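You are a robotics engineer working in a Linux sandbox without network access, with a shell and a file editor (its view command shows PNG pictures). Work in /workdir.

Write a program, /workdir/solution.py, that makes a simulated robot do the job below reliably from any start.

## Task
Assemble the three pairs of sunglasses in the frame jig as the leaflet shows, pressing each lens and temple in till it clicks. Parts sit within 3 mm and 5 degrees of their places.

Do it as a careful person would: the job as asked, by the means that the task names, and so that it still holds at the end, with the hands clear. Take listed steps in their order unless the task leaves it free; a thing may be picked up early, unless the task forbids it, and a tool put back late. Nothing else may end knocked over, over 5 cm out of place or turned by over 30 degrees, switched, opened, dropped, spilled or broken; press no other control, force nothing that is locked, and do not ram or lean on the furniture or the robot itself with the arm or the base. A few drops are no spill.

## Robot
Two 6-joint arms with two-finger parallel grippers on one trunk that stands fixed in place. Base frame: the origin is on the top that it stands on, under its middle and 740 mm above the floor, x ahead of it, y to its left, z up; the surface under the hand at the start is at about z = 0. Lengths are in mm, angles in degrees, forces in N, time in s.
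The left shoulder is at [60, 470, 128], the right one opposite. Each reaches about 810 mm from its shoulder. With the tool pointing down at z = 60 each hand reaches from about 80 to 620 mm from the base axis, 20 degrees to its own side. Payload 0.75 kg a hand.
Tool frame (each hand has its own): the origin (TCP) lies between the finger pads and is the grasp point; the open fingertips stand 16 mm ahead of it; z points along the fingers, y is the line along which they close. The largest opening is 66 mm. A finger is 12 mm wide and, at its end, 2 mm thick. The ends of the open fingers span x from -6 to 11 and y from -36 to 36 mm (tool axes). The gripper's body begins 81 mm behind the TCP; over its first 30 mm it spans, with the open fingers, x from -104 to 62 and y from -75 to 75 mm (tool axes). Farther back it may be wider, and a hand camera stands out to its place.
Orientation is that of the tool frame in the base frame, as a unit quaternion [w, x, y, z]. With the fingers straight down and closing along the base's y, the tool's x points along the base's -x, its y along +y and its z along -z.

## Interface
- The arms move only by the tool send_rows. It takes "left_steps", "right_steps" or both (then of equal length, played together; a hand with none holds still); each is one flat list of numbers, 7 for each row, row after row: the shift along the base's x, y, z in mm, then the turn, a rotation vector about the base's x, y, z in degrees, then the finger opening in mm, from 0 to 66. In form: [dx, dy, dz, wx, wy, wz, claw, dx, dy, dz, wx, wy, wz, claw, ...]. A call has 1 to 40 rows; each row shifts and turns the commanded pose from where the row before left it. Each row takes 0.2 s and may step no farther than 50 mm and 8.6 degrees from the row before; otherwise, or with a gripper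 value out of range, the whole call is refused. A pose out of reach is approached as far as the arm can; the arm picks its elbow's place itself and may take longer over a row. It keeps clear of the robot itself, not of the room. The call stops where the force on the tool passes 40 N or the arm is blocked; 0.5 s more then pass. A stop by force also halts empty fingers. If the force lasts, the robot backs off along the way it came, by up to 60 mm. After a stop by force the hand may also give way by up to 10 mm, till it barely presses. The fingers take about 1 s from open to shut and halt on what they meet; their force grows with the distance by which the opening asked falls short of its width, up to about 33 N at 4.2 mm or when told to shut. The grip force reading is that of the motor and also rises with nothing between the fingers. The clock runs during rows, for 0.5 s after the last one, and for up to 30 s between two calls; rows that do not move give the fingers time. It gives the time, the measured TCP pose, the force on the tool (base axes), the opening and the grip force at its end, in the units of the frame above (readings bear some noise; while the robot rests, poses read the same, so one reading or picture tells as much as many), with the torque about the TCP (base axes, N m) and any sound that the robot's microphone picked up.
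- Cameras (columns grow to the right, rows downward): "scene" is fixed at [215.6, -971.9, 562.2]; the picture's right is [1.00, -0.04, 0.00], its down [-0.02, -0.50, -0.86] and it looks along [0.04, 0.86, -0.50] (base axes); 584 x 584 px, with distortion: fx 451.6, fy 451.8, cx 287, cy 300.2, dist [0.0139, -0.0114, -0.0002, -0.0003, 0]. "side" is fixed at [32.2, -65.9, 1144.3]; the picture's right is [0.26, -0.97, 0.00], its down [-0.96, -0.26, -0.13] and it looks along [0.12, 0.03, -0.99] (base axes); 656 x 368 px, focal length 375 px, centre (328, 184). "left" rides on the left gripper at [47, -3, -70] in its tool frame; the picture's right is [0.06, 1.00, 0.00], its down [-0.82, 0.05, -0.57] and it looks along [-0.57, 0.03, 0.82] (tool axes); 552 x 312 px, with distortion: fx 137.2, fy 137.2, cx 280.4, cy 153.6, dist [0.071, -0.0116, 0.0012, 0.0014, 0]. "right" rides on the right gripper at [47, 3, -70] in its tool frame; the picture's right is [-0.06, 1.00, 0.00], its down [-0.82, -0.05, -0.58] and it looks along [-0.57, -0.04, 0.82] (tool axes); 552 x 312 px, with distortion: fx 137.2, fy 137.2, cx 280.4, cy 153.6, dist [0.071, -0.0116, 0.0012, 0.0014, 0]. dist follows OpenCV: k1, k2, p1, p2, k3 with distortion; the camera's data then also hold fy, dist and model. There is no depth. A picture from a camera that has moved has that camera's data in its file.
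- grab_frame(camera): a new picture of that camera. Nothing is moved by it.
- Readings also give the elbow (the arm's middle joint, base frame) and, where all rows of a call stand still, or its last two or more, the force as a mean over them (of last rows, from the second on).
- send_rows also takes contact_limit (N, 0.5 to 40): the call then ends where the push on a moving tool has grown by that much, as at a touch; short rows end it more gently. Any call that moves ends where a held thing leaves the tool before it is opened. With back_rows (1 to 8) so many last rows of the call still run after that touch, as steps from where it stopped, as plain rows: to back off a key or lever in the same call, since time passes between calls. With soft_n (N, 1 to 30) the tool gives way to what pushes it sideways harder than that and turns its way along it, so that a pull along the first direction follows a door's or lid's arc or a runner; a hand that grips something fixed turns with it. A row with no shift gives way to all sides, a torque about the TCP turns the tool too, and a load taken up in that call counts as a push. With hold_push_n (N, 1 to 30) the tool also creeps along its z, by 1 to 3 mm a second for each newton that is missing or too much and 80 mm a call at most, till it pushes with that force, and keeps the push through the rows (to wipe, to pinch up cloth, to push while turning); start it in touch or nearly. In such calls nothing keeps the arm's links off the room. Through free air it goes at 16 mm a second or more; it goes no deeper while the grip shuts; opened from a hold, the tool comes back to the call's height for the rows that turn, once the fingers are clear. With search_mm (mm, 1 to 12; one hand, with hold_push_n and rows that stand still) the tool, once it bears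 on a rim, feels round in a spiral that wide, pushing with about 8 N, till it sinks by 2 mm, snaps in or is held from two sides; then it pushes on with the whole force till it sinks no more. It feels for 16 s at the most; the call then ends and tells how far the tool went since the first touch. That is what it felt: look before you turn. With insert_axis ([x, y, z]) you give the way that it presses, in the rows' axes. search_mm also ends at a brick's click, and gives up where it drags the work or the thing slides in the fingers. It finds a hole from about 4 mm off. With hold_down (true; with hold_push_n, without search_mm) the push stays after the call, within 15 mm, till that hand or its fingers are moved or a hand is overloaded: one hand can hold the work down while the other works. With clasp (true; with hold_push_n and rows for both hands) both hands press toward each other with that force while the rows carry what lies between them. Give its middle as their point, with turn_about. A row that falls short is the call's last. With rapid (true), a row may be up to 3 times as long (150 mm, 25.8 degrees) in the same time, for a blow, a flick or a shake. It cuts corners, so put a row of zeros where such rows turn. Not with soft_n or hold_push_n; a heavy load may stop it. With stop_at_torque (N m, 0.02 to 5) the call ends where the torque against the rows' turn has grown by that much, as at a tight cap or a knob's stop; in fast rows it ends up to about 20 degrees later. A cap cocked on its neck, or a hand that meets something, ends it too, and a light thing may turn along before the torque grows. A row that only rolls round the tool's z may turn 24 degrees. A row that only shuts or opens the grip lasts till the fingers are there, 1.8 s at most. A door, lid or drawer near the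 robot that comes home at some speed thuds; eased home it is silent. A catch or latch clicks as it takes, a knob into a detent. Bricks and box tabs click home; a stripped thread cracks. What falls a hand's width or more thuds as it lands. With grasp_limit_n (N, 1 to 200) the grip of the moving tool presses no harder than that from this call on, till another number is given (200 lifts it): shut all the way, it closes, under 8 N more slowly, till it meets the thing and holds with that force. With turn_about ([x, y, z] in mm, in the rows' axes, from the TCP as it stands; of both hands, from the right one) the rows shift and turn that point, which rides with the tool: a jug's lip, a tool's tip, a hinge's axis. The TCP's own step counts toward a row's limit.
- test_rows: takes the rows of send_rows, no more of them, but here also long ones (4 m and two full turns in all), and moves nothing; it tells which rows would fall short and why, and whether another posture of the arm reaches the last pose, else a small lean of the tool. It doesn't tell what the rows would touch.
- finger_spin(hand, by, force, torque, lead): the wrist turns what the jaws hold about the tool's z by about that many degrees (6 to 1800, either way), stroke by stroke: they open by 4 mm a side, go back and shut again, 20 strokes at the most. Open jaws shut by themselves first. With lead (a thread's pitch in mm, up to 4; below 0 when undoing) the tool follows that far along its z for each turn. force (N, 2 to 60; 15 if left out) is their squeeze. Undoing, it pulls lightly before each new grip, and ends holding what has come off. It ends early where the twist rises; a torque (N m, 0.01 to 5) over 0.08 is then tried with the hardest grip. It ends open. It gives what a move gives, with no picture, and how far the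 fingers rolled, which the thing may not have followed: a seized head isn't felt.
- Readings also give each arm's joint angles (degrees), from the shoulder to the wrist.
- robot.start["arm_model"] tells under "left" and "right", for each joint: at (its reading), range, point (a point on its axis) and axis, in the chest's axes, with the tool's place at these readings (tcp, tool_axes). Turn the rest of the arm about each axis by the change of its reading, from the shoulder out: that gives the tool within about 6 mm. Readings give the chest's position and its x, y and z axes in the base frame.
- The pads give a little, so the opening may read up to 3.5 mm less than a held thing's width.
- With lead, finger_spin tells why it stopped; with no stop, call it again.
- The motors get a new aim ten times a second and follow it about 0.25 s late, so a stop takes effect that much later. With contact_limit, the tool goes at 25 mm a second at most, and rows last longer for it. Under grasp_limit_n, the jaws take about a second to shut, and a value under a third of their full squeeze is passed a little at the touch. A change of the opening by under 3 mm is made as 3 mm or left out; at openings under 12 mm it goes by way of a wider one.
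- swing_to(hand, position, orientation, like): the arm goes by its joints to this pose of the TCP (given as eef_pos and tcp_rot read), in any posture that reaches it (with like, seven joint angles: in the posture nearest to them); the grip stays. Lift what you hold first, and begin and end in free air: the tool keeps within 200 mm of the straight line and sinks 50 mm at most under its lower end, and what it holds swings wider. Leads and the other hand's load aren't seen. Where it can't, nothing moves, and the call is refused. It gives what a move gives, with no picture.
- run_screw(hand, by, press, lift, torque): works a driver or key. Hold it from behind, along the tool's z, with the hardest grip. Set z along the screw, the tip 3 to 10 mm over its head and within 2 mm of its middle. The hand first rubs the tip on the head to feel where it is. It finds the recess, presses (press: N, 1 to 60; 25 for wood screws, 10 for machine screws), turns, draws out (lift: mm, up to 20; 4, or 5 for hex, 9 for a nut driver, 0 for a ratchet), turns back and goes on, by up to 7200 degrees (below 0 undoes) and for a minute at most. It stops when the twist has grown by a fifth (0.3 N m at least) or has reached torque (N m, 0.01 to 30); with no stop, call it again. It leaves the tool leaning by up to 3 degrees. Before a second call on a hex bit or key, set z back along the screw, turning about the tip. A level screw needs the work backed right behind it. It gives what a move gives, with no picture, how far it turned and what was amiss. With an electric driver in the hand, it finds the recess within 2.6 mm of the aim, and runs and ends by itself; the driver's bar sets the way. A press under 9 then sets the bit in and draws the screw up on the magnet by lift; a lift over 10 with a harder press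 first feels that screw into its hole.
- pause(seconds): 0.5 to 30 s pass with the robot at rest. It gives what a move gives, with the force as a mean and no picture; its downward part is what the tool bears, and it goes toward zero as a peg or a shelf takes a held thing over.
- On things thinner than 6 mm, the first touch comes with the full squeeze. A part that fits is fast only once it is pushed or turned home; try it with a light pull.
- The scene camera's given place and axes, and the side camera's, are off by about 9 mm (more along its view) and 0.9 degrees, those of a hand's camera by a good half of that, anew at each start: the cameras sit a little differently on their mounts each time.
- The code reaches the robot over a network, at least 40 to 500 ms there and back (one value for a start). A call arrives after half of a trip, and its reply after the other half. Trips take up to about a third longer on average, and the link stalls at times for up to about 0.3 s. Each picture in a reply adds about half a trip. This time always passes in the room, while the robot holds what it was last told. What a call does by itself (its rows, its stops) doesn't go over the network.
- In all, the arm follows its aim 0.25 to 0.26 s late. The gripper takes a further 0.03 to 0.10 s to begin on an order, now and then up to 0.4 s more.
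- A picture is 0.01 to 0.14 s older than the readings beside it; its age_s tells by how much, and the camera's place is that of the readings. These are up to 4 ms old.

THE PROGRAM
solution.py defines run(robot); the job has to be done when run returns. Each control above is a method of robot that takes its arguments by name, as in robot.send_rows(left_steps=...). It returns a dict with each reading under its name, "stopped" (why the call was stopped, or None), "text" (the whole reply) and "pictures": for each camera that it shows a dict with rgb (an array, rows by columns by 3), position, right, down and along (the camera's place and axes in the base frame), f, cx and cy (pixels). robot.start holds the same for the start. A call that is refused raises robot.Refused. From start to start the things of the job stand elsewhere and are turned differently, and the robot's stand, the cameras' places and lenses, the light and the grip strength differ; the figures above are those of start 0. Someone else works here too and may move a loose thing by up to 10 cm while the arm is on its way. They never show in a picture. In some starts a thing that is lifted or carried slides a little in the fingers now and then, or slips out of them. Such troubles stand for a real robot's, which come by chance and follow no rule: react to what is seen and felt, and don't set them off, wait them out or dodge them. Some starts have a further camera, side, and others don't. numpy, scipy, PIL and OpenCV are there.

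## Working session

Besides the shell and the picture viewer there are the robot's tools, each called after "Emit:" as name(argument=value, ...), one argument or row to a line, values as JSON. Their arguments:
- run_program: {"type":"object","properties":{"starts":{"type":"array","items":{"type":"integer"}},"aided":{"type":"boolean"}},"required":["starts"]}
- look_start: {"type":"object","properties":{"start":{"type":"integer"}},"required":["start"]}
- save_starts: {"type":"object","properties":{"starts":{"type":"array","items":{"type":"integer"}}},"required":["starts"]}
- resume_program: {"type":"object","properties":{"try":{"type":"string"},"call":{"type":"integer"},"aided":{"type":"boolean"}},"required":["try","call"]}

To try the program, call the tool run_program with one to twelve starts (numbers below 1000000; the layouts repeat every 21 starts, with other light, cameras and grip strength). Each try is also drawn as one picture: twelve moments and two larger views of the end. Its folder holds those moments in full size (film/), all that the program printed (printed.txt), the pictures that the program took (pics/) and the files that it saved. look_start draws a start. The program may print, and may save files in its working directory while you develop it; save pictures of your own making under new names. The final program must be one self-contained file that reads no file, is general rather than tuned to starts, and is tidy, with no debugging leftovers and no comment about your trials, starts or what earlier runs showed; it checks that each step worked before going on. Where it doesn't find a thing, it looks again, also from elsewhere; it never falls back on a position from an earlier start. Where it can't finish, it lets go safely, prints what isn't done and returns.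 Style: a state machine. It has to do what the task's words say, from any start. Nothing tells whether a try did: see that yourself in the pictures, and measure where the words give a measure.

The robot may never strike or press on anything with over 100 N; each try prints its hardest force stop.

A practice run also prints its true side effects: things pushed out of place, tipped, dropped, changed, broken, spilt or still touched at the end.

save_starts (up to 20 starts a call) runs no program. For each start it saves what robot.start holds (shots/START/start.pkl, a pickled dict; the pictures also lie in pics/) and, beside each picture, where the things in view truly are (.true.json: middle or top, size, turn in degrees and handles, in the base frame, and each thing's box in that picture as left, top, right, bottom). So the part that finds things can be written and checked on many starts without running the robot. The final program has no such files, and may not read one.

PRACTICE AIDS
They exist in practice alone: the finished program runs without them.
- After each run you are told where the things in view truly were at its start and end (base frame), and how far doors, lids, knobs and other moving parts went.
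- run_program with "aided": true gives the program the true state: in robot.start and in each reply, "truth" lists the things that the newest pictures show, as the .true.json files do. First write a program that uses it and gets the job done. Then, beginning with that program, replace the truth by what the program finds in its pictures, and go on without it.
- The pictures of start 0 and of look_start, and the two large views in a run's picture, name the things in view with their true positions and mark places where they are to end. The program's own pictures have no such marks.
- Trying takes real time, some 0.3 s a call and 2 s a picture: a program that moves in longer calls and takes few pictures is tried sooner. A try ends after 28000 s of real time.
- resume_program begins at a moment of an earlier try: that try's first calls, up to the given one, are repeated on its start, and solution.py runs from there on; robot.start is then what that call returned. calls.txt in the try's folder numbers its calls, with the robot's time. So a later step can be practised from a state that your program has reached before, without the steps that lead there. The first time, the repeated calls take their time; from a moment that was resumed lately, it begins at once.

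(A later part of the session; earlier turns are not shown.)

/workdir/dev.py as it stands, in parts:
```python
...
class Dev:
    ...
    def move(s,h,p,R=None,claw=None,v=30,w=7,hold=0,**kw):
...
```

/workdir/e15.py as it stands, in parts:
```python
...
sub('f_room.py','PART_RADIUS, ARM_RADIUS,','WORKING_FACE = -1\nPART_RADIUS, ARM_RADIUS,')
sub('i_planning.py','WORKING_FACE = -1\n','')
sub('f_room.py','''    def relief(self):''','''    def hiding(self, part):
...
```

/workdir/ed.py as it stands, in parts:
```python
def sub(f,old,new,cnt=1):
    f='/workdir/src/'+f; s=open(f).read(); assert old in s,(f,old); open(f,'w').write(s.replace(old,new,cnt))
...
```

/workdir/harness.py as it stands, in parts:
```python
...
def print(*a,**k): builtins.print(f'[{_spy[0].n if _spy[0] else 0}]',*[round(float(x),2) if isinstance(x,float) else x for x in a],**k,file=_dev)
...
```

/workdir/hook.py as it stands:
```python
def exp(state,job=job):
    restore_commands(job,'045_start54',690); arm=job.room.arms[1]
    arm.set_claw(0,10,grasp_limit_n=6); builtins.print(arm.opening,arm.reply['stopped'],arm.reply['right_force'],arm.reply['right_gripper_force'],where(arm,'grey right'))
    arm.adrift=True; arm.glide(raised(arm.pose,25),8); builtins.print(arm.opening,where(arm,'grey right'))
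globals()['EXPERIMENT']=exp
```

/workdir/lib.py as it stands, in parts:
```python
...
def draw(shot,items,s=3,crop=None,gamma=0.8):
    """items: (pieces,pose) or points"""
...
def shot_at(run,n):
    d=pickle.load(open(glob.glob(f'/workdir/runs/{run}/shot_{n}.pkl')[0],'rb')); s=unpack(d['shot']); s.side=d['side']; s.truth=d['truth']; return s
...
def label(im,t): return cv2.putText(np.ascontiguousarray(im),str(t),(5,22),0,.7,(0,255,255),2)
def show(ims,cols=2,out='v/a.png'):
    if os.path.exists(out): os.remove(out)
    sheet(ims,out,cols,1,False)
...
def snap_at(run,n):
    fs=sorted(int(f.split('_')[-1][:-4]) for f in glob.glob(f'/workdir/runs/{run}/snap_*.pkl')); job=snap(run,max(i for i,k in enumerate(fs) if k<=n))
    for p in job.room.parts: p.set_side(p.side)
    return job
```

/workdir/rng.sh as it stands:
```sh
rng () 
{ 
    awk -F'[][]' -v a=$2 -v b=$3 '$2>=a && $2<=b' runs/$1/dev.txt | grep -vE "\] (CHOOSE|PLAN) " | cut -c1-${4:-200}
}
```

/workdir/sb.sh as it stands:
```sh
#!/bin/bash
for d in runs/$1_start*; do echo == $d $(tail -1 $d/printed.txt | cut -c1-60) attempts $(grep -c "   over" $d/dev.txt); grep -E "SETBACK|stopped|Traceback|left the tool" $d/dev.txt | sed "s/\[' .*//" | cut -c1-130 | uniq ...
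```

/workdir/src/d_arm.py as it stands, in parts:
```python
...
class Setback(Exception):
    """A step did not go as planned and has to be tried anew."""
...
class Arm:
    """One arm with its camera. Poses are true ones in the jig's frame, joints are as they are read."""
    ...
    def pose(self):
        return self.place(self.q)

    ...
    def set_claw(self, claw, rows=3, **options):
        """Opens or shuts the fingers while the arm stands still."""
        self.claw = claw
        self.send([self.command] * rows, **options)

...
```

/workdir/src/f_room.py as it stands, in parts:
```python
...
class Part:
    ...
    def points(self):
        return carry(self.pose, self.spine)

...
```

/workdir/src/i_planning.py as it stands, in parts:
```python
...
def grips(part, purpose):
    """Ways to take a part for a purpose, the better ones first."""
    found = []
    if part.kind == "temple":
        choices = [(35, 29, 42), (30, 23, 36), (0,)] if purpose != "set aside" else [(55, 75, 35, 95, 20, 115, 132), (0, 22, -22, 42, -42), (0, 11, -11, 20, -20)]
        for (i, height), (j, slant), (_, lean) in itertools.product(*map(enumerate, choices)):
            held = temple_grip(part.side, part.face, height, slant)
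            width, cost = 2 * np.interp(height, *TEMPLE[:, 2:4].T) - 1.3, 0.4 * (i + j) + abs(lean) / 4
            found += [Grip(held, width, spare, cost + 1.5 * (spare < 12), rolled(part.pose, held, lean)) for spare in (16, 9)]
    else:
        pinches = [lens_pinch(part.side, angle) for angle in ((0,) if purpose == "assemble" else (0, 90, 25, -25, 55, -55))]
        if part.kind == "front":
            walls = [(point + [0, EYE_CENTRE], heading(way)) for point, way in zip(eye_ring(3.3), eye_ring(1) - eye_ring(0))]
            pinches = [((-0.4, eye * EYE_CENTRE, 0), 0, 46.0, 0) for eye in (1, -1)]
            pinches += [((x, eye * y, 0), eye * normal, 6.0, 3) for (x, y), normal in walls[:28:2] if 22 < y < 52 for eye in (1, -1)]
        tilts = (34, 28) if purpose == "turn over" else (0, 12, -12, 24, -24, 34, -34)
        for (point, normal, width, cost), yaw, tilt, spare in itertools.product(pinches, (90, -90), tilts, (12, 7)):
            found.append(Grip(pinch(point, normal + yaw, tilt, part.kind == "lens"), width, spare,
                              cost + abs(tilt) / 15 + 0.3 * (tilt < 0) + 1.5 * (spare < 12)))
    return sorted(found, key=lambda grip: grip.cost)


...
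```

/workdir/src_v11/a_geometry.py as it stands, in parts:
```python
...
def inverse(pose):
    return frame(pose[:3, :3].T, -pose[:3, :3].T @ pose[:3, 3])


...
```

```bash
cd /workdir && python - <<'E'
from ed import *
sub('i_planning.py','tilts = (34, 28) if','tilts = (-34, -28) if')
E
cat > hook_inj.py <<'E'
globals()['MOST_SETBACKS']=16
def _inject(job=job):
    k=int(os.getcwd().split('start')[-1]); plan=PLAN.get(k)
    if not plan: return
    plain=Arm.travel; seen={}; rnd=np.random.default_rng(k)
    def travel(self,waypoints):
        p=self.load
        if p is not None and job.move is not None and job.move.purpose=='assemble':
            lst=seen.setdefault(p.kind,[])
            if p not in lst:
                lst.append(p)
                if (p.kind,len(lst)) in plan:
                    path=[self.q,*waypoints]; u=rnd.uniform(0.15,1)*(len(path)-1); i=int(u)
                    plain(self,list(waypoints[:i])+[path[i]+(path[i+1]-path[i])*(u-i)])
                    print('INJECT drop',self.load,(self.pose@inverse(self.grip))[:3,3])
                    self.set_claw(self.opening+10,3); self.set_claw(0,4); raise Setback('injected drop')
        plain(self,waypoints)
    Arm.travel=travel
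_inject()
E
(echo "globals()['PLAN']={64:[('lens',2),('lens',5)],66:[('lens',1),('lens',4)],68:[('lens',3),('lens',6)]}"; cat hook_inj.py) > hook.py
python mk.py && python t71.py 2>&1 | cut -c1-150
```

```text
start38 335 orange left- looks 1 known q 0.42 err [-0.8  2.2 -0.4] yaw    -1 tilt  17/16 side 1 lft 1.00 seen 0.10 1s
start38 412 green left-h looks 1 known q 0.43 err [-1.4  1.1  1.8] yaw    -0 tilt  10/0 side 1 lft 1.00 seen -0.02 0s
start40 336 green left-h looks 1 known q 0.46 err [-1.1  1.5  0. ] yaw    -1 tilt   0/0 side 1 lft 1.00 seen 0.05 0s
start40 454 orange right looks 2 known q 0.54 err [-9.6  0.7 19.3] yaw   -81 tilt  48/180 side -1 lft -1.00 seen -0.02 1s
start41 397 grey right-h looks 1 known q 0.64 err [-1.7  0.4  0.9] yaw    -1 tilt  14/12 side -1 lft -1.00 seen -0.12 0s
start41 481 green right- looks 2 known q 0.55 err [-0.2  1.4  0.3] yaw    -1 tilt  18/17 side -1 lft -1.00 seen -0.09 2s
start48 274 grey left-ha looks 1 known q 0.52 err [-2.8 -2.3 -0.3] yaw   179 tilt  13/166 side 1 lft 1.00 seen -0.10 1s
start48 491 green left-h looks 1 known q 0.48 err [-0.4  0.3 -0.7] yaw     1 tilt   1/0 side 1 lft 1.00 seen 0.10 0s
start52 422 grey right-h looks 1 known q 0.53 err [-2.2 -0.3  0.3] yaw     1 tilt  17/16 side -1 lft -1.00 seen -0.16 0s
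start52 556 orange right looks 2 known q 0.80 err [-2.9  0.7 -0.8] yaw     0 tilt   0/0 side -1 lft -1.00 seen -0.14 1s
start54 340 orange left- looks 2 known q 0.47 err [-3.1  2.7 -1.9] yaw   -36 tilt  17/15 side 1 lft 1.00 seen 0.03 1s
start58 328 orange left- looks 1 known q 0.58 err [-1.4  2.   0.8] yaw    -5 tilt  21/22 side 1 lft 1.00 seen 0.01 0s
start58 396 green left-h looks 1 known q 0.47 err [-1.2 -0.1 -0.5] yaw    -1 tilt   6/6 side 1 lft 1.00 seen 0.09 0s
start60 260 grey left-ha looks 2 known q 0.59 err [-1.1 -3.5  3.1] yaw  -179 tilt   9/180 side 1 lft 1.00 seen 0.01 1s
start60 482 orange left- looks 1 known q 0.45 err [-4.1  0.4  1.4] yaw    -6 tilt   6/0 side 1 lft 1.00 seen 0.07 0s
```

Emit:
run_program(
  starts=[69,73,75,79,80,81,82,64,66,68],
  aided=true,
)

```text
start 69: the program ran to its end; ended at 1848 s after 1088 calls; force stops 0; side effects: none; picture: runs/047_start69/film.png
truly, at the start (base frame, mm): black sunglass front middle [376.0, 14.0, 18.0], turned 58.0 degrees; brown sunglass front middle [363.0, 322.0, 23.0], turned 101.0 degrees; red sunglass front middle [202.0, 273.0, 6.0], turned 121.0 degrees; green left-hand lens middle [430.0, -143.0, 25.0], turned -90.0 degrees; green right-hand lens middle [430.0, -217.0, 25.0], turned -90.0 degrees; orange left-hand lens middle [278.0, -143.0, 25.0], turned -90.0 degrees; orange right-hand lens middle [278.0, -217.0, 25.0], turned -90.0 degrees; grey left-hand lens middle [354.0, -143.0, 25.0], turned -90.0 degrees; grey right-hand lens middle [354.0, -217.0, 25.0], turned -90.0 degrees; black left-hand plug-in temple middle [170.0, -191.0, 4.0], turned 175.0 degrees; black right-hand plug-in temple middle [454.0, -418.0, 3.0], turned -148.0 degrees; brown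 left-hand plug-in temple middle [282.0, -417.0, 5.0], turned 9.0 degrees; brown right-hand plug-in temple middle [520.0, -269.0, 2.0], turned 30.0 degrees; red left-hand plug-in temple middle [539.0, -265.0, 5.0], turned -29.0 degrees; red right-hand plug-in temple middle [205.0, -348.0, 5.0], turned 64.0 degrees; temple holder middle [375.0, -322.0, 17.0], turned -90.0 degrees
truly, at the end (base frame, mm): black sunglass front middle [275.0, 19.0, 18.0], turned -90.0 degrees; brown sunglass front middle [355.0, 20.0, 18.0], turned -90.0 degrees; red sunglass front middle [435.0, 20.0, 18.0], turned -90.0 degrees; green left-hand lens middle [274.0, 54.0, 15.0], turned -90.0 degrees; green right-hand lens middle [275.0, -15.0, 15.0], turned -90.0 degrees; orange left-hand lens middle [354.0, 54.0, 15.0], turned -90.0 degrees; orange right-hand lens middle [355.0, -15.0, 15.0], turned -90.0 degrees; grey left-hand lens middle [435.0, 55.0, 15.0], turned -90.0 degrees; grey right-hand lens middle [434.0, -14.0, 15.0], turned -91.0 degrees; black left-hand plug-in temple middle [270.0, 80.0, 92.0], turned -92.0 degrees; black right-hand plug-in temple middle [271.0, -41.0, 92.0], turned -88.0 degrees; brown left-hand plug-in temple middle [350.0, 80.0, 92.0], turned -92.0 degrees; brown right-hand plug-in temple middle [351.0, -41.0, 92.0], turned -90.0 degrees; red left-hand plug-in temple middle [431.0, 81.0, 92.0], turned -91.0 degrees; red right-hand plug-in temple middle [430.0, -40.0, 92.0], turned -89.0 degrees; temple holder middle [375.0, -322.0, 17.0], turned -90.0 degrees
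filled 15 setbacks 2 t 1847.5

start 73: the program ran to its end; ended at 1724 s after 983 calls; force stops 0; side effects: none; picture: runs/047_start73/film.png
truly, at the start (base frame, mm): black sunglass front middle [283.0, 62.0, 22.0], turned -21.0 degrees; brown sunglass front middle [157.0, 255.0, 15.0], turned -87.0 degrees; red sunglass front middle [254.0, 345.0, 20.0], turned -82.0 degrees; green left-hand lens middle [383.0, -147.0, 25.0], turned -92.0 degrees; green right-hand lens middle [381.0, -221.0, 25.0], turned -92.0 degrees; orange left-hand lens middle [232.0, -143.0, 25.0], turned -92.0 degrees; orange right-hand lens middle [229.0, -216.0, 25.0], turned -92.0 degrees; grey left-hand lens middle [307.0, -145.0, 25.0], turned -92.0 degrees; grey right-hand lens middle [305.0, -218.0, 25.0], turned -92.0 degrees; black left-hand plug-in temple middle [103.0, -279.0, 4.0], turned 178.0 degrees; black right-hand plug-in temple middle [602.0, -292.0, 3.0], turned 10.0 degrees; brown left-hand plug-in temple middle [403.0, -86.0, 10.0], turned 101.0 degrees; brown right-hand plug-in temple middle [499.0, -410.0, 3.0], turned 43.0 degrees; red left-hand plug-in temple middle [304.0, -431.0, 4.0], turned -138.0 degrees; red right-hand plug-in temple middle [319.0, -348.0, 4.0], turned -87.0 degrees; lens rest middle [307.0, -182.0, 12.0], turned -92.0 degrees
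truly, at the end (base frame, mm): black sunglass front middle [275.0, 19.0, 18.0], turned -90.0 degrees; brown sunglass front middle [355.0, 19.0, 18.0], turned -90.0 degrees; red sunglass front middle [436.0, 20.0, 18.0], turned -90.0 degrees; green left-hand lens middle [275.0, 54.0, 15.0], turned -90.0 degrees; green right-hand lens middle [274.0, -15.0, 15.0], turned -90.0 degrees; orange left-hand lens middle [354.0, 54.0, 15.0], turned -90.0 degrees; orange right-hand lens middle [354.0, -15.0, 15.0], turned -89.0 degrees; grey left-hand lens middle [435.0, 55.0, 15.0], turned -90.0 degrees; grey right-hand lens middle [435.0, -14.0, 15.0], turned -90.0 degrees; black left-hand plug-in temple middle [271.0, 80.0, 92.0], turned -92.0 degrees; black right-hand plug-in temple middle [270.0, -41.0, 92.0], turned -89.0 degrees; brown left-hand plug-in temple middle [350.0, 80.0, 92.0], turned -91.0 degrees; brown right-hand plug-in temple middle [350.0, -40.0, 92.0], turned -91.0 degrees; red left-hand plug-in temple middle [431.0, 81.0, 92.0], turned -91.0 degrees; red right-hand plug-in temple middle [431.0, -40.0, 92.0], turned -89.0 degrees; new felt wheel middle [305.0, 540.0, 10.0], turned -90.0 degrees
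filled 15 setbacks 0 t 1724.0

start 75: the program ran to its end; ended at 1615 s after 930 calls; force stops 0; side effects: none; picture: runs/047_start75/film.png
truly, at the start (base frame, mm): black sunglass front middle [336.0, 223.0, 12.0], turned -175.0 degrees; brown sunglass front middle [459.0, -67.0, 18.0], turned 54.0 degrees; red sunglass front middle [339.0, -4.0, 22.0], turned -79.0 degrees; green left-hand lens middle [430.0, -243.0, 25.0], turned -90.0 degrees; green right-hand lens middle [430.0, -317.0, 25.0], turned -90.0 degrees; orange left-hand lens middle [278.0, -243.0, 25.0], turned -90.0 degrees; orange right-hand lens middle [278.0, -317.0, 25.0], turned -90.0 degrees; grey left-hand lens middle [354.0, -243.0, 25.0], turned -90.0 degrees; grey right-hand lens middle [354.0, -317.0, 25.0], turned -90.0 degrees; black left-hand plug-in temple middle [393.0, -531.0, 4.0], turned -143.0 degrees; black right-hand plug-in temple middle [559.0, -460.0, 3.0], turned -67.0 degrees; brown left-hand plug-in temple middle [247.0, -463.0, 4.0], turned 144.0 degrees; brown right-hand plug-in temple middle [530.0, -334.0, 5.0], turned -61.0 degrees; red left-hand plug-in temple middle [229.0, -161.0, 14.0], turned 89.0 degrees; red right-hand plug-in temple middle [248.0, -382.0, 8.0], turned 118.0 degrees; front rest middle [314.0, 127.0, 9.0], turned -81.0 degrees
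truly, at the end (base frame, mm): black sunglass front middle [276.0, -80.0, 18.0], turned -90.0 degrees; brown sunglass front middle [356.0, -80.0, 18.0], turned -90.0 degrees; red sunglass front middle [435.0, -80.0, 18.0], turned -90.0 degrees; green left-hand lens middle [275.0, -46.0, 15.0], turned -90.0 degrees; green right-hand lens middle [275.0, -115.0, 15.0], turned -90.0 degrees; orange left-hand lens middle [355.0, -45.0, 15.0], turned -90.0 degrees; orange right-hand lens middle [355.0, -114.0, 15.0], turned -90.0 degrees; grey left-hand lens middle [434.0, -45.0, 15.0], turned -89.0 degrees; grey right-hand lens middle [435.0, -114.0, 15.0], turned -89.0 degrees; black left-hand plug-in temple middle [271.0, -20.0, 92.0], turned -92.0 degrees; black right-hand plug-in temple middle [271.0, -141.0, 92.0], turned -89.0 degrees; brown left-hand plug-in temple middle [351.0, -19.0, 92.0], turned -91.0 degrees; brown right-hand plug-in temple middle [351.0, -140.0, 92.0], turned -91.0 degrees; red left-hand plug-in temple middle [430.0, -19.0, 92.0], turned -91.0 degrees; red right-hand plug-in temple middle [431.0, -140.0, 92.0], turned -90.0 degrees; new felt wheel middle [305.0, 440.0, 10.0], turned -90.0 degrees
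filled 15 setbacks 0 t 1615.2

start 79: the program ran to its end; ended at 1994 s after 1153 calls; force stops 2, the hardest at 40 N; side effects: none; picture: runs/047_start79/film.png
truly, at the start (base frame, mm): black sunglass front middle [314.0, -20.0, 18.0], turned 50.0 degrees; brown sunglass front middle [335.0, 213.0, 22.0], turned -54.0 degrees; red sunglass front middle [224.0, 322.0, 15.0], turned -154.0 degrees; green left-hand lens middle [436.0, -146.0, 25.0], turned -92.0 degrees; green right-hand lens middle [434.0, -220.0, 25.0], turned -92.0 degrees; orange left-hand lens middle [284.0, -142.0, 25.0], turned -92.0 degrees; orange right-hand lens middle [282.0, -215.0, 25.0], turned -92.0 degrees; grey left-hand lens middle [360.0, -144.0, 25.0], turned -92.0 degrees; grey right-hand lens middle [358.0, -217.0, 25.0], turned -92.0 degrees; black left-hand plug-in temple middle [173.0, -347.0, 4.0], turned -132.0 degrees; black right-hand plug-in temple middle [165.0, -224.0, 3.0], turned 149.0 degrees; brown left-hand plug-in temple middle [139.0, -132.0, 4.0], turned -93.0 degrees; brown right-hand plug-in temple middle [298.0, -435.0, 3.0], turned 3.0 degrees; red left-hand plug-in temple middle [555.0, -256.0, 4.0], turned -49.0 degrees; red right-hand plug-in temple middle [212.0, -406.0, 3.0], turned 10.0 degrees; cotton mop middle [415.0, 490.0, 9.0], turned -90.0 degrees
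truly, at the end (base frame, mm): black sunglass front middle [276.0, 19.0, 18.0], turned -90.0 degrees; brown sunglass front middle [355.0, 19.0, 18.0], turned -90.0 degrees; red sunglass front middle [436.0, 19.0, 18.0], turned -90.0 degrees; green left-hand lens middle [274.0, 54.0, 15.0], turned -90.0 degrees; green right-hand lens middle [275.0, -15.0, 15.0], turned -90.0 degrees; orange left-hand lens middle [354.0, 54.0, 15.0], turned -90.0 degrees; orange right-hand lens middle [354.0, -15.0, 15.0], turned -89.0 degrees; grey left-hand lens middle [435.0, 54.0, 15.0], turned -90.0 degrees; grey right-hand lens middle [435.0, -15.0, 15.0], turned -90.0 degrees; black left-hand plug-in temple middle [270.0, 80.0, 92.0], turned -91.0 degrees; black right-hand plug-in temple middle [271.0, -41.0, 92.0], turned -88.0 degrees; brown left-hand plug-in temple middle [350.0, 80.0, 92.0], turned -92.0 degrees; brown right-hand plug-in temple middle [301.0, -290.0, 21.0], turned -121.0 degrees; red left-hand plug-in temple middle [431.0, 80.0, 92.0], turned -90.0 degrees; red right-hand plug-in temple middle [431.0, -41.0, 92.0], turned -89.0 degrees; temple holder middle [378.0, -329.0, 17.0], turned -84.0 degrees
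filled 14 setbacks 13 t 1993.5

start 80: the program ran to its end; ended at 1800 s after 911 calls; force stops 0; side effects: none; picture: runs/047_start80/film.png
truly, at the start (base frame, mm): black sunglass front middle [270.0, 288.0, 24.0], turned -14.0 degrees; brown sunglass front middle [266.0, 81.0, 24.0], turned 78.0 degrees; red sunglass front middle [448.0, 34.0, 18.0], turned 136.0 degrees; green left-hand lens middle [430.0, -143.0, 25.0], turned -90.0 degrees; green right-hand lens middle [430.0, -217.0, 25.0], turned -90.0 degrees; orange left-hand lens middle [278.0, -143.0, 25.0], turned -90.0 degrees; orange right-hand lens middle [278.0, -217.0, 25.0], turned -90.0 degrees; grey left-hand lens middle [354.0, -143.0, 25.0], turned -90.0 degrees; grey right-hand lens middle [354.0, -217.0, 25.0], turned -90.0 degrees; black left-hand plug-in temple middle [566.0, -265.0, 4.0], turned -139.0 degrees; black right-hand plug-in temple middle [270.0, -449.0, 3.0], turned 65.0 degrees; brown left-hand plug-in temple middle [86.0, -171.0, 4.0], turned -170.0 degrees; brown right-hand plug-in temple middle [210.0, -101.0, 3.0], turned -6.0 degrees; red left-hand plug-in temple middle [572.0, -381.0, 4.0], turned 129.0 degrees; red right-hand plug-in temple middle [503.0, -431.0, 3.0], turned -86.0 degrees; lens rest middle [355.0, -180.0, 12.0], turned -90.0 degrees
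truly, at the end (base frame, mm): black sunglass front middle [275.0, 19.0, 18.0], turned -90.0 degrees; brown sunglass front middle [355.0, 20.0, 18.0], turned -90.0 degrees; red sunglass front middle [436.0, 20.0, 18.0], turned -90.0 degrees; green left-hand lens middle [275.0, 54.0, 15.0], turned -91.0 degrees; green right-hand lens middle [275.0, -15.0, 15.0], turned -90.0 degrees; orange left-hand lens middle [354.0, 54.0, 15.0], turned -90.0 degrees; orange right-hand lens middle [355.0, -15.0, 15.0], turned -90.0 degrees; grey left-hand lens middle [435.0, 54.0, 15.0], turned -90.0 degrees; grey right-hand lens middle [435.0, -15.0, 15.0], turned -90.0 degrees; black left-hand plug-in temple middle [270.0, 80.0, 92.0], turned -90.0 degrees; black right-hand plug-in temple middle [271.0, -41.0, 92.0], turned -90.0 degrees; brown left-hand plug-in temple middle [350.0, 80.0, 92.0], turned -91.0 degrees; brown right-hand plug-in temple middle [351.0, -41.0, 92.0], turned -89.0 degrees; red left-hand plug-in temple middle [430.0, 80.0, 92.0], turned -92.0 degrees; red right-hand plug-in temple middle [431.0, -40.0, 92.0], turned -92.0 degrees; temple holder middle [375.0, -322.0, 17.0], turned -90.0 degrees
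filled 15 setbacks 0 t 1799.3

start 81: the program ran to its end; ended at 1561 s after 995 calls; force stops 0; side effects: none; picture: runs/047_start81/film.png
truly, at the start (base frame, mm): black sunglass front middle [230.0, 160.0, 21.0], turned -176.0 degrees; brown sunglass front middle [307.0, -10.0, 18.0], turned 48.0 degrees; red sunglass front middle [439.0, 5.0, 22.0], turned -90.0 degrees; green left-hand lens middle [418.0, -204.0, 25.0], turned -90.0 degrees; green right-hand lens middle [419.0, -278.0, 25.0], turned -90.0 degrees; orange left-hand lens middle [266.0, -205.0, 25.0], turned -90.0 degrees; orange right-hand lens middle [267.0, -279.0, 25.0], turned -90.0 degrees; grey left-hand lens middle [342.0, -205.0, 25.0], turned -90.0 degrees; grey right-hand lens middle [343.0, -278.0, 25.0], turned -90.0 degrees; black left-hand plug-in temple middle [354.0, -133.0, 4.0], turned 58.0 degrees; black right-hand plug-in temple middle [517.0, -310.0, 6.0], turned -121.0 degrees; brown left-hand plug-in temple middle [476.0, -108.0, 4.0], turned 138.0 degrees; brown right-hand plug-in temple middle [286.0, -487.0, 3.0], turned 25.0 degrees; red left-hand plug-in temple middle [193.0, -249.0, 4.0], turned -26.0 degrees; red right-hand plug-in temple middle [435.0, -401.0, 3.0], turned -48.0 degrees; cotton mop middle [415.0, 440.0, 9.0], turned -90.0 degrees
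truly, at the end (base frame, mm): black sunglass front middle [276.0, -30.0, 18.0], turned -90.0 degrees; brown sunglass front middle [356.0, -30.0, 18.0], turned -90.0 degrees; red sunglass front middle [436.0, -30.0, 18.0], turned -90.0 degrees; green left-hand lens middle [275.0, 4.0, 15.0], turned -89.0 degrees; green right-hand lens middle [275.0, -65.0, 15.0], turned -89.0 degrees; orange left-hand lens middle [355.0, 5.0, 15.0], turned -90.0 degrees; orange right-hand lens middle [355.0, -64.0, 15.0], turned -89.0 degrees; grey left-hand lens middle [435.0, 5.0, 15.0], turned -90.0 degrees; grey right-hand lens middle [435.0, -64.0, 15.0], turned -91.0 degrees; black left-hand plug-in temple middle [270.0, 31.0, 92.0], turned -94.0 degrees; black right-hand plug-in temple middle [271.0, -89.0, 92.0], turned -95.0 degrees; brown left-hand plug-in temple middle [350.0, 32.0, 92.0], turned -94.0 degrees; brown right-hand plug-in temple middle [351.0, -90.0, 92.0], turned -89.0 degrees; red left-hand plug-in temple middle [431.0, 31.0, 92.0], turned -91.0 degrees; red right-hand plug-in temple middle [431.0, -89.0, 92.0], turned -92.0 degrees; temple holder middle [321.0, -387.0, 17.0], turned -93.0 degrees
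filled 15 setbacks 0 t 1560.9

start 82: the program ran to its end; ended at 1671 s after 947 calls; force stops 0; side effects: none; picture: runs/047_start82/film.png
truly, at the start (base frame, mm): black sunglass front middle [339.0, 26.0, 18.0], turned -20.0 degrees; brown sunglass front middle [241.0, 214.0, 24.0], turned -115.0 degrees; red sunglass front middle [362.0, 323.0, 11.0], turned 148.0 degrees; green left-hand lens middle [423.0, -133.0, 25.0], turned -85.0 degrees; green right-hand lens middle [430.0, -207.0, 25.0], turned -85.0 degrees; orange left-hand lens middle [272.0, -147.0, 25.0], turned -85.0 degrees; orange right-hand lens middle [278.0, -220.0, 25.0], turned -85.0 degrees; grey left-hand lens middle [347.0, -140.0, 25.0], turned -85.0 degrees; grey right-hand lens middle [354.0, -213.0, 25.0], turned -85.0 degrees; black left-hand plug-in temple middle [528.0, -353.0, 3.0], turned 120.0 degrees; black right-hand plug-in temple middle [148.0, -326.0, 3.0], turned -19.0 degrees; brown left-hand plug-in temple middle [124.0, -302.0, 6.0], turned 180.0 degrees; brown right-hand plug-in temple middle [213.0, -144.0, 6.0], turned -112.0 degrees; red left-hand plug-in temple middle [445.0, -384.0, 6.0], turned 62.0 degrees; red right-hand plug-in temple middle [544.0, -289.0, 3.0], turned 151.0 degrees; temple holder middle [375.0, -322.0, 17.0], turned -90.0 degrees
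truly, at the end (base frame, mm): black sunglass front middle [275.0, 20.0, 18.0], turned -90.0 degrees; brown sunglass front middle [356.0, 20.0, 18.0], turned -90.0 degrees; red sunglass front middle [436.0, 20.0, 18.0], turned -90.0 degrees; green left-hand lens middle [274.0, 55.0, 15.0], turned -90.0 degrees; green right-hand lens middle [274.0, -15.0, 15.0], turned -90.0 degrees; orange left-hand lens middle [355.0, 54.0, 15.0], turned -90.0 degrees; orange right-hand lens middle [355.0, -15.0, 15.0], turned -90.0 degrees; grey left-hand lens middle [435.0, 55.0, 15.0], turned -90.0 degrees; grey right-hand lens middle [435.0, -14.0, 15.0], turned -91.0 degrees; black left-hand plug-in temple middle [270.0, 81.0, 92.0], turned -91.0 degrees; black right-hand plug-in temple middle [270.0, -40.0, 92.0], turned -91.0 degrees; brown left-hand plug-in temple middle [351.0, 80.0, 92.0], turned -92.0 degrees; brown right-hand plug-in temple middle [351.0, -40.0, 92.0], turned -91.0 degrees; red left-hand plug-in temple middle [431.0, 81.0, 92.0], turned -92.0 degrees; red right-hand plug-in temple middle [431.0, -40.0, 92.0], turned -89.0 degrees; temple holder middle [375.0, -322.0, 17.0], turned -90.0 degrees
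filled 15 setbacks 1 t 1671.3

start 64: the program ran to its end; ended at 1660 s after 967 calls; force stops 0; side effects: none; picture: runs/047_start64/film.png
truly, at the start (base frame, mm): black sunglass front middle [201.0, 43.0, 6.0], turned -98.0 degrees; brown sunglass front middle [230.0, 237.0, 10.0], turned 113.0 degrees; red sunglass front middle [322.0, 81.0, 21.0], turned -89.0 degrees; green left-hand lens middle [430.0, -193.0, 25.0], turned -90.0 degrees; green right-hand lens middle [430.0, -267.0, 25.0], turned -90.0 degrees; orange left-hand lens middle [278.0, -193.0, 25.0], turned -90.0 degrees; orange right-hand lens middle [278.0, -267.0, 25.0], turned -90.0 degrees; grey left-hand lens middle [354.0, -193.0, 25.0], turned -90.0 degrees; grey right-hand lens middle [354.0, -267.0, 25.0], turned -90.0 degrees; black left-hand plug-in temple middle [289.0, -459.0, 4.0], turned 37.0 degrees; black right-hand plug-in temple middle [606.0, -361.0, 3.0], turned 133.0 degrees; brown left-hand plug-in temple middle [220.0, -390.0, 4.0], turned 110.0 degrees; brown right-hand plug-in temple middle [283.0, -482.0, 2.0], turned -93.0 degrees; red left-hand plug-in temple middle [231.0, -100.0, 7.0], turned -68.0 degrees; red right-hand plug-in temple middle [94.0, -134.0, 3.0], turned -56.0 degrees; cotton mop middle [415.0, 440.0, 9.0], turned -90.0 degrees
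truly, at the end (base frame, mm): black sunglass front middle [275.0, -31.0, 18.0], turned -90.0 degrees; brown sunglass front middle [356.0, -30.0, 18.0], turned -90.0 degrees; red sunglass front middle [435.0, -31.0, 18.0], turned -90.0 degrees; green left-hand lens middle [275.0, 4.0, 15.0], turned -90.0 degrees; green right-hand lens middle [274.0, -65.0, 15.0], turned -90.0 degrees; orange left-hand lens middle [355.0, 4.0, 15.0], turned -90.0 degrees; orange right-hand lens middle [355.0, -65.0, 15.0], turned -89.0 degrees; grey left-hand lens middle [434.0, 4.0, 15.0], turned -90.0 degrees; grey right-hand lens middle [434.0, -65.0, 15.0], turned -90.0 degrees; black left-hand plug-in temple middle [270.0, 31.0, 92.0], turned -93.0 degrees; black right-hand plug-in temple middle [270.0, -91.0, 92.0], turned -89.0 degrees; brown left-hand plug-in temple middle [351.0, 30.0, 92.0], turned -90.0 degrees; brown right-hand plug-in temple middle [351.0, -90.0, 92.0], turned -91.0 degrees; red left-hand plug-in temple middle [430.0, 30.0, 92.0], turned -92.0 degrees; red right-hand plug-in temple middle [430.0, -91.0, 92.0], turned -89.0 degrees; temple holder middle [375.0, -372.0, 17.0], turned -90.0 degrees
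filled 15 setbacks 4 t 1660.1

start 66: the program ran to its end; ended at 2331 s after 1361 calls; force stops 1, the hardest at 40 N; side effects: none; picture: runs/047_start66/film.png
truly, at the start (base frame, mm): black sunglass front middle [311.0, -17.0, 18.0], turned 175.0 degrees; brown sunglass front middle [328.0, 274.0, 23.0], turned -180.0 degrees; red sunglass front middle [293.0, 81.0, 24.0], turned 179.0 degrees; green left-hand lens middle [397.0, -138.0, 25.0], turned -85.0 degrees; green right-hand lens middle [404.0, -211.0, 25.0], turned -85.0 degrees; orange left-hand lens middle [246.0, -151.0, 25.0], turned -85.0 degrees; orange right-hand lens middle [253.0, -225.0, 25.0], turned -85.0 degrees; grey left-hand lens middle [322.0, -145.0, 25.0], turned -85.0 degrees; grey right-hand lens middle [328.0, -218.0, 25.0], turned -85.0 degrees; black left-hand plug-in temple middle [156.0, -301.0, 4.0], turned 64.0 degrees; black right-hand plug-in temple middle [413.0, -449.0, 3.0], turned 115.0 degrees; brown left-hand plug-in temple middle [552.0, -243.0, 4.0], turned -117.0 degrees; brown right-hand plug-in temple middle [393.0, -455.0, 12.0], turned 124.0 degrees; red left-hand plug-in temple middle [585.0, -316.0, 4.0], turned -30.0 degrees; red right-hand plug-in temple middle [552.0, -384.0, 3.0], turned 179.0 degrees; lens rest middle [326.0, -181.0, 12.0], turned -85.0 degrees
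truly, at the end (base frame, mm): black sunglass front middle [275.0, 19.0, 18.0], turned -90.0 degrees; brown sunglass front middle [356.0, 20.0, 18.0], turned -90.0 degrees; red sunglass front middle [435.0, 19.0, 18.0], turned -90.0 degrees; green left-hand lens middle [274.0, 54.0, 15.0], turned -90.0 degrees; green right-hand lens middle [274.0, -15.0, 15.0], turned -90.0 degrees; orange left-hand lens middle [355.0, 55.0, 15.0], turned -90.0 degrees; orange right-hand lens middle [355.0, -14.0, 15.0], turned -90.0 degrees; grey left-hand lens middle [434.0, 54.0, 15.0], turned -90.0 degrees; grey right-hand lens middle [434.0, -15.0, 15.0], turned -90.0 degrees; black left-hand plug-in temple middle [270.0, 79.0, 92.0], turned -89.0 degrees; black right-hand plug-in temple middle [270.0, -41.0, 92.0], turned -88.0 degrees; brown left-hand plug-in temple middle [350.0, 82.0, 92.0], turned -93.0 degrees; brown right-hand plug-in temple middle [351.0, -40.0, 92.0], turned -88.0 degrees; red left-hand plug-in temple middle [430.0, 80.0, 92.0], turned -93.0 degrees; red right-hand plug-in temple middle [430.0, -40.0, 92.0], turned -92.0 degrees; temple holder middle [375.0, -322.0, 17.0], turned -90.0 degrees
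filled 15 setbacks 7 t 2331.2

start 68: the program ran to its end; ended at 1757 s after 1027 calls; force stops 0; side effects: none; picture: runs/047_start68/film.png
truly, at the start (base frame, mm): black sunglass front middle [331.0, 372.0, 19.0], turned 114.0 degrees; brown sunglass front middle [182.0, 87.0, 13.0], turned -161.0 degrees; red sunglass front middle [235.0, 339.0, 21.0], turned 125.0 degrees; green left-hand lens middle [427.0, -148.0, 25.0], turned -90.0 degrees; green right-hand lens middle [427.0, -221.0, 25.0], turned -90.0 degrees; orange left-hand lens middle [275.0, -148.0, 25.0], turned -90.0 degrees; orange right-hand lens middle [275.0, -222.0, 25.0], turned -90.0 degrees; grey left-hand lens middle [351.0, -148.0, 25.0], turned -90.0 degrees; grey right-hand lens middle [351.0, -221.0, 25.0], turned -90.0 degrees; black left-hand plug-in temple middle [568.0, -266.0, 4.0], turned -78.0 degrees; black right-hand plug-in temple middle [269.0, -391.0, 3.0], turned 67.0 degrees; brown left-hand plug-in temple middle [195.0, -121.0, 4.0], turned -38.0 degrees; brown right-hand plug-in temple middle [477.0, -401.0, 3.0], turned -112.0 degrees; red left-hand plug-in temple middle [105.0, -278.0, 4.0], turned -89.0 degrees; red right-hand plug-in temple middle [278.0, -445.0, 5.0], turned 122.0 degrees; temple holder middle [375.0, -322.0, 17.0], turned -90.0 degrees
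truly, at the end (base frame, mm): black sunglass front middle [275.0, 20.0, 18.0], turned -90.0 degrees; brown sunglass front middle [355.0, 19.0, 18.0], turned -90.0 degrees; red sunglass front middle [435.0, 20.0, 18.0], turned -90.0 degrees; green left-hand lens middle [274.0, 54.0, 15.0], turned -90.0 degrees; green right-hand lens middle [274.0, -15.0, 15.0], turned -90.0 degrees; orange left-hand lens middle [354.0, 54.0, 15.0], turned -90.0 degrees; orange right-hand lens middle [354.0, -15.0, 15.0], turned -90.0 degrees; grey left-hand lens middle [435.0, 55.0, 15.0], turned -91.0 degrees; grey right-hand lens middle [435.0, -15.0, 15.0], turned -90.0 degrees; black left-hand plug-in temple middle [270.0, 80.0, 92.0], turned -91.0 degrees; black right-hand plug-in temple middle [270.0, -40.0, 92.0], turned -94.0 degrees; brown left-hand plug-in temple middle [350.0, 80.0, 92.0], turned -91.0 degrees; brown right-hand plug-in temple middle [350.0, -40.0, 92.0], turned -91.0 degrees; red left-hand plug-in temple middle [430.0, 81.0, 92.0], turned -92.0 degrees; red right-hand plug-in temple middle [430.0, -41.0, 92.0], turned -87.0 degrees; temple holder middle [375.0, -322.0, 17.0], turned -90.0 degrees
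filled 15 setbacks 2 t 1757.2
```

```bash
cd /workdir; cp -r src src_v12; ./sb.sh 047; grep -n "SETBACK\|INJECT" runs/047_start79/dev.txt | cut -c1-200 | head -20
```

```text
== runs/047_start64 filled 15 setbacks 4 t 1660.1 attempts 10
1 [261] SETBACK the fingers did not get hold of a front 
2 [358] SETBACK injected drop 
1 [677] SETBACK the front is not seen in its seat 
== runs/047_start66 filled 15 setbacks 7 t 2331.2 attempts 15
1 [264] SETBACK injected drop 
1 [304] SETBACK the fingers did not get hold of a lens 
1 [341]    >> t=651.4 stopped in row 3 (left hand): the force on the tool passed its limit at 40 N (the readings are from after the 
2 [363] SETBACK a lens does not click 
1 [539] SETBACK the fingers did not get hold of a lens 
1 [613] SETBACK injected drop 
1 [726] SETBACK the front is not seen in its seat 
== runs/047_start68 filled 15 setbacks 2 t 1757.2 attempts 11
2 [352] SETBACK injected drop 
== runs/047_start69 filled 15 setbacks 2 t 1847.5 attempts 17
1 [646] SETBACK a temple is no longer where it was 
1 [676] SETBACK a temple does not sit in the fingers as it should 
== runs/047_start73 filled 15 setbacks 0 t 1724.0 attempts 9
== runs/047_start75 filled 15 setbacks 0 t 1615.2 attempts 12
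== runs/047_start79 filled 14 setbacks 13 t 1993.5 attempts 11
1 [413] SETBACK the right arm cannot be steered finely enough 
1 [455]    >> t=790.0 heard: snap|stopped in row 3 (right hand): the force on the tool passed its limit at 40 N (the readings are fr
1 [802]    >> t=1338.0 stopped in row 10 (right hand): the held thing left the tool; the commanded pose is now the measured one
1 [802] SETBACK the right arm was stopped on its way 
1 [836]    >> t=1419.8 stopped in row 2 (right hand): the force on the tool passed its limit at 40 N (the readings are from after th
11 [839] SETBACK the fingers did not get hold of a temple 
1 [1153] Setbacks on the way: the right arm cannot be steered finely enough; the right arm was stopped on its way; the fingers did n
== runs/047_start80 filled 15 setbacks 0 t 1799.3 attempts 9
== runs/047_start81 filled 15 setbacks 0 t 1560.9 attempts 14
== runs/047_start82 filled 15 setbacks 1 t 1671.3 attempts 10
1 [340] SETBACK a lens does not click 
233:[413] SETBACK the right arm cannot be steered finely enough ['    arm.lower(tool, middle, 10, 0.8)', '    ~~~~~~~~~^^^^^^^^^^^^^^^^^^^^^^^']
519:[802] SETBACK the right arm was stopped on its way ['    self.drive(np.repeat(aims, 2, axis=0), 45.0 if self.load is None else 32.0)', '    ~~~~~~~~~~^^^^^^^^^^^^^^^^^^^^^^^^^^^^^^^^^^^^^^^^^^^^^^
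544:[839] SETBACK the fingers did not get hold of a temple ['  File "solution.py", line 1767, in run', '    state = state()']
558:[859] SETBACK the fingers did not get hold of a temple ['  File "solution.py", line 1767, in run', '    state = state()']
572:[877] SETBACK the fingers did not get hold of a temple ['  File "solution.py", line 1767, in run', '    state = state()']
660:[1014] SETBACK the fingers did not get hold of a temple ['  File "solution.py", line 1767, in run', '    state = state()']
674:[1032] SETBACK the fingers did not get hold of a temple ['  File "solution.py", line 1767, in run', '    state = state()']
688:[1050] SETBACK the fingers did not get hold of a temple ['  File "solution.py", line 1767, in run', '    state = state()']
702:[1068] SETBACK the fingers did not get hold of a temple ['  File "solution.py", line 1767, in run', '    state = state()']
716:[1086] SETBACK the fingers did not get hold of a temple ['  File "solution.py", line 1767, in run', '    state = state()']
730:[1104] SETBACK the fingers did not get hold of a temple ['  File "solution.py", line 1767, in run', '    state = state()']
744:[1122] SETBACK the fingers did not get hold of a temple ['  File "solution.py", line 1767, in run', '    state = state()']
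758:[1140] SETBACK the fingers did not get hold of a temple ['  File "solution.py", line 1767, in run', '    state = state()']
```

```bash
cd /workdir && . ./rng.sh; rng 047_start79 785 880 220; grep -c . runs/047_start79/dev.txt; rng 047_start79 1120 1153 200
```

```text
[785]    F 6 [ 0.   -1.62 -4.39 -1.33  0.03 -0.75] [2.7, 0.9, 8.0] 6.5 False
[786]    F 9 [ 0.11 -1.49 -4.48 -1.29  0.01 -0.77] [1.9, 1.6, 12.2] 6.5 False
[787]    F 12 [ 0.06 -1.29 -4.68 -1.14  0.11 -0.96] [4.5, 2.1, 16.2] 6.5 False
[788]    F 15 [ 0.27 -1.3  -4.8  -1.26  0.3  -1.32] [2.6, 0.3, 19.5] 6.5 False
[789]    >> t=1308.9 heard: snap
[789]    F 18 [-0.33 -1.75 -5.62 -1.33  0.28 -1.3 ] [-0.4, -0.5, 20.4] 6.5 True
[789] WITHDRAW t 1308.9 cpu 66.06
[792] DONE the red pair's right temple
[792]    for the brown pair's right temple : assemble brown temple -1 [ -46.72 -454.56    3.11] right cost 0.0 open 22.16 [ -0.   -13.37  46.57] [ 0.    0.87 -0.5 ] []
[792] PICK t 1313.5 cpu 66.09
[796]    hover 796 0.99 97 [ 0.48 -0.23 -0.36 -0.01 -0.1  -0.19]
[797]    descend [ 0.48  0.11 -0.2 ] [-0.01 -0.2   0.19] 3.12
[798]    down [-1.58  1.38 -0.9 ] 1.87
[799]    shut 6.5
[801]    in hand 801 0.9 0.86 68 6.5 [ 0.78 -0.13  3.12  0.5   0.18  0.61]
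[801] PLUG_IN t 1334.3 cpu 66.67
[802]    >> t=1338.0 stopped in row 10 (right hand): the held thing left the tool; the commanded pose is now the measured one
[802] SETBACK the right arm was stopped on its way ['    self.drive(np.repeat(aims, 2, axis=0), 45.0 if self.load is None else 32.0)', '    ~~~~~~~~~~^^^^^^^^^^^^^^^^^^^^^^^^^^^^^^^^^^^^^^^^^^^^^^^^^^^^^^^^^^^^^^^^^']
[802] RECOVER t 1338.0 cpu 66.95
[804] INSPECT t 1340.5 cpu 67.07
[815]    inspect brown temple -1 [807, 810, 813, 815] 0.26 [ -83.86 -286.41   35.01] moved 44.13
[815]    instead 0.75 [-195.01 -403.     12.6 ]
[815] INSPECT t 1369.3 cpu 71.47
[817]    inspect brown temple -1 [817] 0.0 [-193.45 -396.54   17.74] moved 8.4
[817]    instead 0.49 [ -69.1  -314.55   46.76]
[817] INSPECT t 1377.4 cpu 74.33
[825]    inspect brown temple -1 [819, 821, 823, 825] 0.38 [ -61.15 -306.04   39.11] moved 13.94
[825]    instead 0.54 [ -68.74 -307.54   32.41]
[825]    known 1.03 -0.16 -1
[825]    for the brown pair's right temple : assemble brown temple -1 [ -68.74 -307.54   32.41] right cost 0.0 open 22.16 [ -0.   -13.37  46.57] [ 0.    0.87 -0.5 ] []
[825] PICK t 1399.2 cpu 80.01
[827]    hover 827 0.82 105 [0.01 1.34 0.11 1.77 0.51 0.56]
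[828]    descend [-0.22  0.03 -0.72] [0.1  0.21 0.25] 1.25
[835]    sunk [-0.3  -0.49 -0.21]
[835]    down [0.3  0.49 0.21] 2.84
[836]    >> t=1419.8 stopped in row 2 (right hand): the force on the tool passed its limit at 40 N (the readings are from after the stop); the commanded pose is now the measured one
[836]    shut 3.1
[839] SETBACK the fingers did not get hold of a temple ['  File "solution.py", line 1767, in run', '    state = state()']
[839] RECOVER t 1424.2 cpu 80.42
[841] INSPECT t 1426.7 cpu 80.43
[851]    inspect brown temple -1 [844, 846, 849, 851] 0.75 [ -66.09 -310.42   32.34] moved 5.64
[851]    known 0.94 -0.35 1
[851]    for the brown pair's right temple : turn over brown temple -1 [ -66.09 -310.42   32.34] right cost 0.0 open 22.16 [-0.   13.7  46.57] [ 0.   -0.87 -0.5 ] []
[851] PICK t 1450.0 cpu 81.34
[853]    hover 853 0.85 111 [ 0.75  0.04  0.25 -0.05 -0.2   0.26]
[854]    descend [ 0.18 -0.07  1.02] [-0.03 -0.18 -0.2 ] 2.07
[855]    down [-0.61  0.21 -0.92] 0.91
[856]    shut 2.9
[859] SETBACK the fingers did not get hold of a temple ['  File "solution.py", line 1767, in run', '    state = state()']
[859] RECOVER t 1469.7 cpu 81.71
[861] INSPECT t 1472.2 cpu 81.73
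[869]    inspect brown temple -1 [863, 865, 867, 869] 0.76 [ -66.68 -310.86   32.23] moved 1.14
[869]    known 0.86 -0.62 1
[869]    for the brown pair's right temple : turn over brown temple -1 [ -66.68 -310.86   32.23] right cost 0.0 open 22.16 [-0.   13.7  46.57] [ 0.   -0.87 -0.5 ] []
[869] PICK t 1491.1 cpu 82.73
[871]    hover 871 0.9 111 [ 0.76 -0.16  0.07 -0.33  0.4   0.34]
[872]    descend [-0.03  0.25 -0.4 ] [ 0.04  0.13 -0.15] 2.54
[873]    down [ 0.1  -2.07 -0.88] 0.71
[874]    shut 2.9
[877] SETBACK the fingers did not get hold of a temple ['  File "solution.py", line 1767, in run', '    state = state()']
[877] RECOVER t 1508.6 cpu 83.09
[879] INSPECT t 1511.1 cpu 83.11
767
[1122] SETBACK the fingers did not get hold of a temple ['  File "solution.py", line 1767, in run', '    state = state()']
[1122] RECOVER t 1930.5 cpu 98.73
[1124] INSPECT t 1933.0 cpu 98.74
[1132]    inspect brown temple -1 [1126, 1128, 1130, 1132] 0.7 [ -54.99 -311.27   31.79] moved 0.86
[1132]    known 0.88 -2.66 1
[1132]    for the brown pair's right temple : turn over brown temple -1 [ -54.99 -311.27   31.79] right cost 0.0 open 22.16 [-0.   13.7  46.57] [ 0.   -0.87 -0.5 ] []
[1132] PICK t 1945.2 cpu 99.84
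[1134]    hover 1134 0.92 106 [ 0.32 -0.03 -0.05 -0.43 -0.22  0.19]
[1135]    descend [ 0.81 -0.43 -0.86] [-0.11  0.07 -0.04] 3.01
[1136]    down [-0.24 -1.52 -0.23] -0.02
[1137]    shut 2.9
[1140] SETBACK the fingers did not get hold of a temple ['  File "solution.py", line 1767, in run', '    state = state()']
[1140] RECOVER t 1961.6 cpu 100.26
[1142] INSPECT t 1964.1 cpu 100.27
[1151]    inspect brown temple -1 [1144, 1146, 1148, 1151] 0.73 [ -56.36 -314.15   31.97] moved 3.14
[1151]    known 0.88 -2.87 1
[1153] Not done: the brown pair's right temple.
[1153] Setbacks on the way: the right arm cannot be steered finely enough; the right arm was stopped on its way; the fingers did not get hold of a temple; the fingers did not get hold of a temple; the
[1153] cpu 101.33 t 1993.5
```

```bash
cd /workdir && cat > t72.py <<'E'
from lib import *
run='047_start79'
job=snap_at(run,852); p=[p for p in job.room.loose if p.kind=='temple' and p.colour=='brown'][0]
ims=[]
for n in (844,846,849,851,853,871):
    s=shot_at(run,n); ims.append(label(draw(s,[p.points[::2]],3,(250,170)),n))
show(ims,3)
print(p.pose, p.points[::4]); print(job.room.fixtures['holder'])
E
python t72.py; grep -n "HOLDER" -A3 src/b_models.py | head -20
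```

```text
[[  -0.05    0.77   -0.63  -23.12]
 [  -0.03    0.63    0.77 -367.58]
 [   1.      0.06   -0.01   37.66]
 [   0.      0.      0.      1.  ]] [[ -24.07 -366.42   37.65]
 [ -32.92 -355.58   37.52]
 [ -41.73 -344.7    37.39]
 [ -50.42 -333.72   37.28]
 [ -59.01 -322.66   37.17]
 [ -67.44 -311.46   37.07]
 [ -75.58 -300.04   36.92]
 [ -83.31 -288.29   34.82]
 [ -90.43 -276.1    28.26]
 [ -96.98 -263.5    17.39]
 [-103.   -250.48    4.91]]
(array([[   1.  ,   -0.  ,    0.  ,   20.16],
       [   0.  ,    1.  ,   -0.  , -342.46],
       [  -0.  ,    0.  ,    1.  ,   -0.  ],
       [   0.  ,    0.  ,    0.  ,    1.  ]]), [array([[-100.,  -40.,    0.],
       [-100.,  -40.,   34.],
       [-100.,   40.,    0.],
       [-100.,   40.,   34.],
       [ 100.,  -40.,    0.],
       [ 100.,  -40.,   34.],
       [ 100.,   40.,    0.],
       [ 100.,   40.,   34.]])])
46:HOLDER = [box((-100, 100), (-40, 40), (0, 34))]
47-LEAFLET, LEAFLET_LEAN = [box((0, 8), (-210, 210), (0, 290)), box((0, 60), (-130, 130), (0, 290))], 22.0
48-TRUNK = [box((-80, 62), (-62, 62), (0, 40)), box((-80, 35), (-35, 35), (0, 700))]
49-PEDESTAL = [box((-200, 102), (-102, 102), (0, 14)), box((-60, 60), (-60, 60), (0, 170))]
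```

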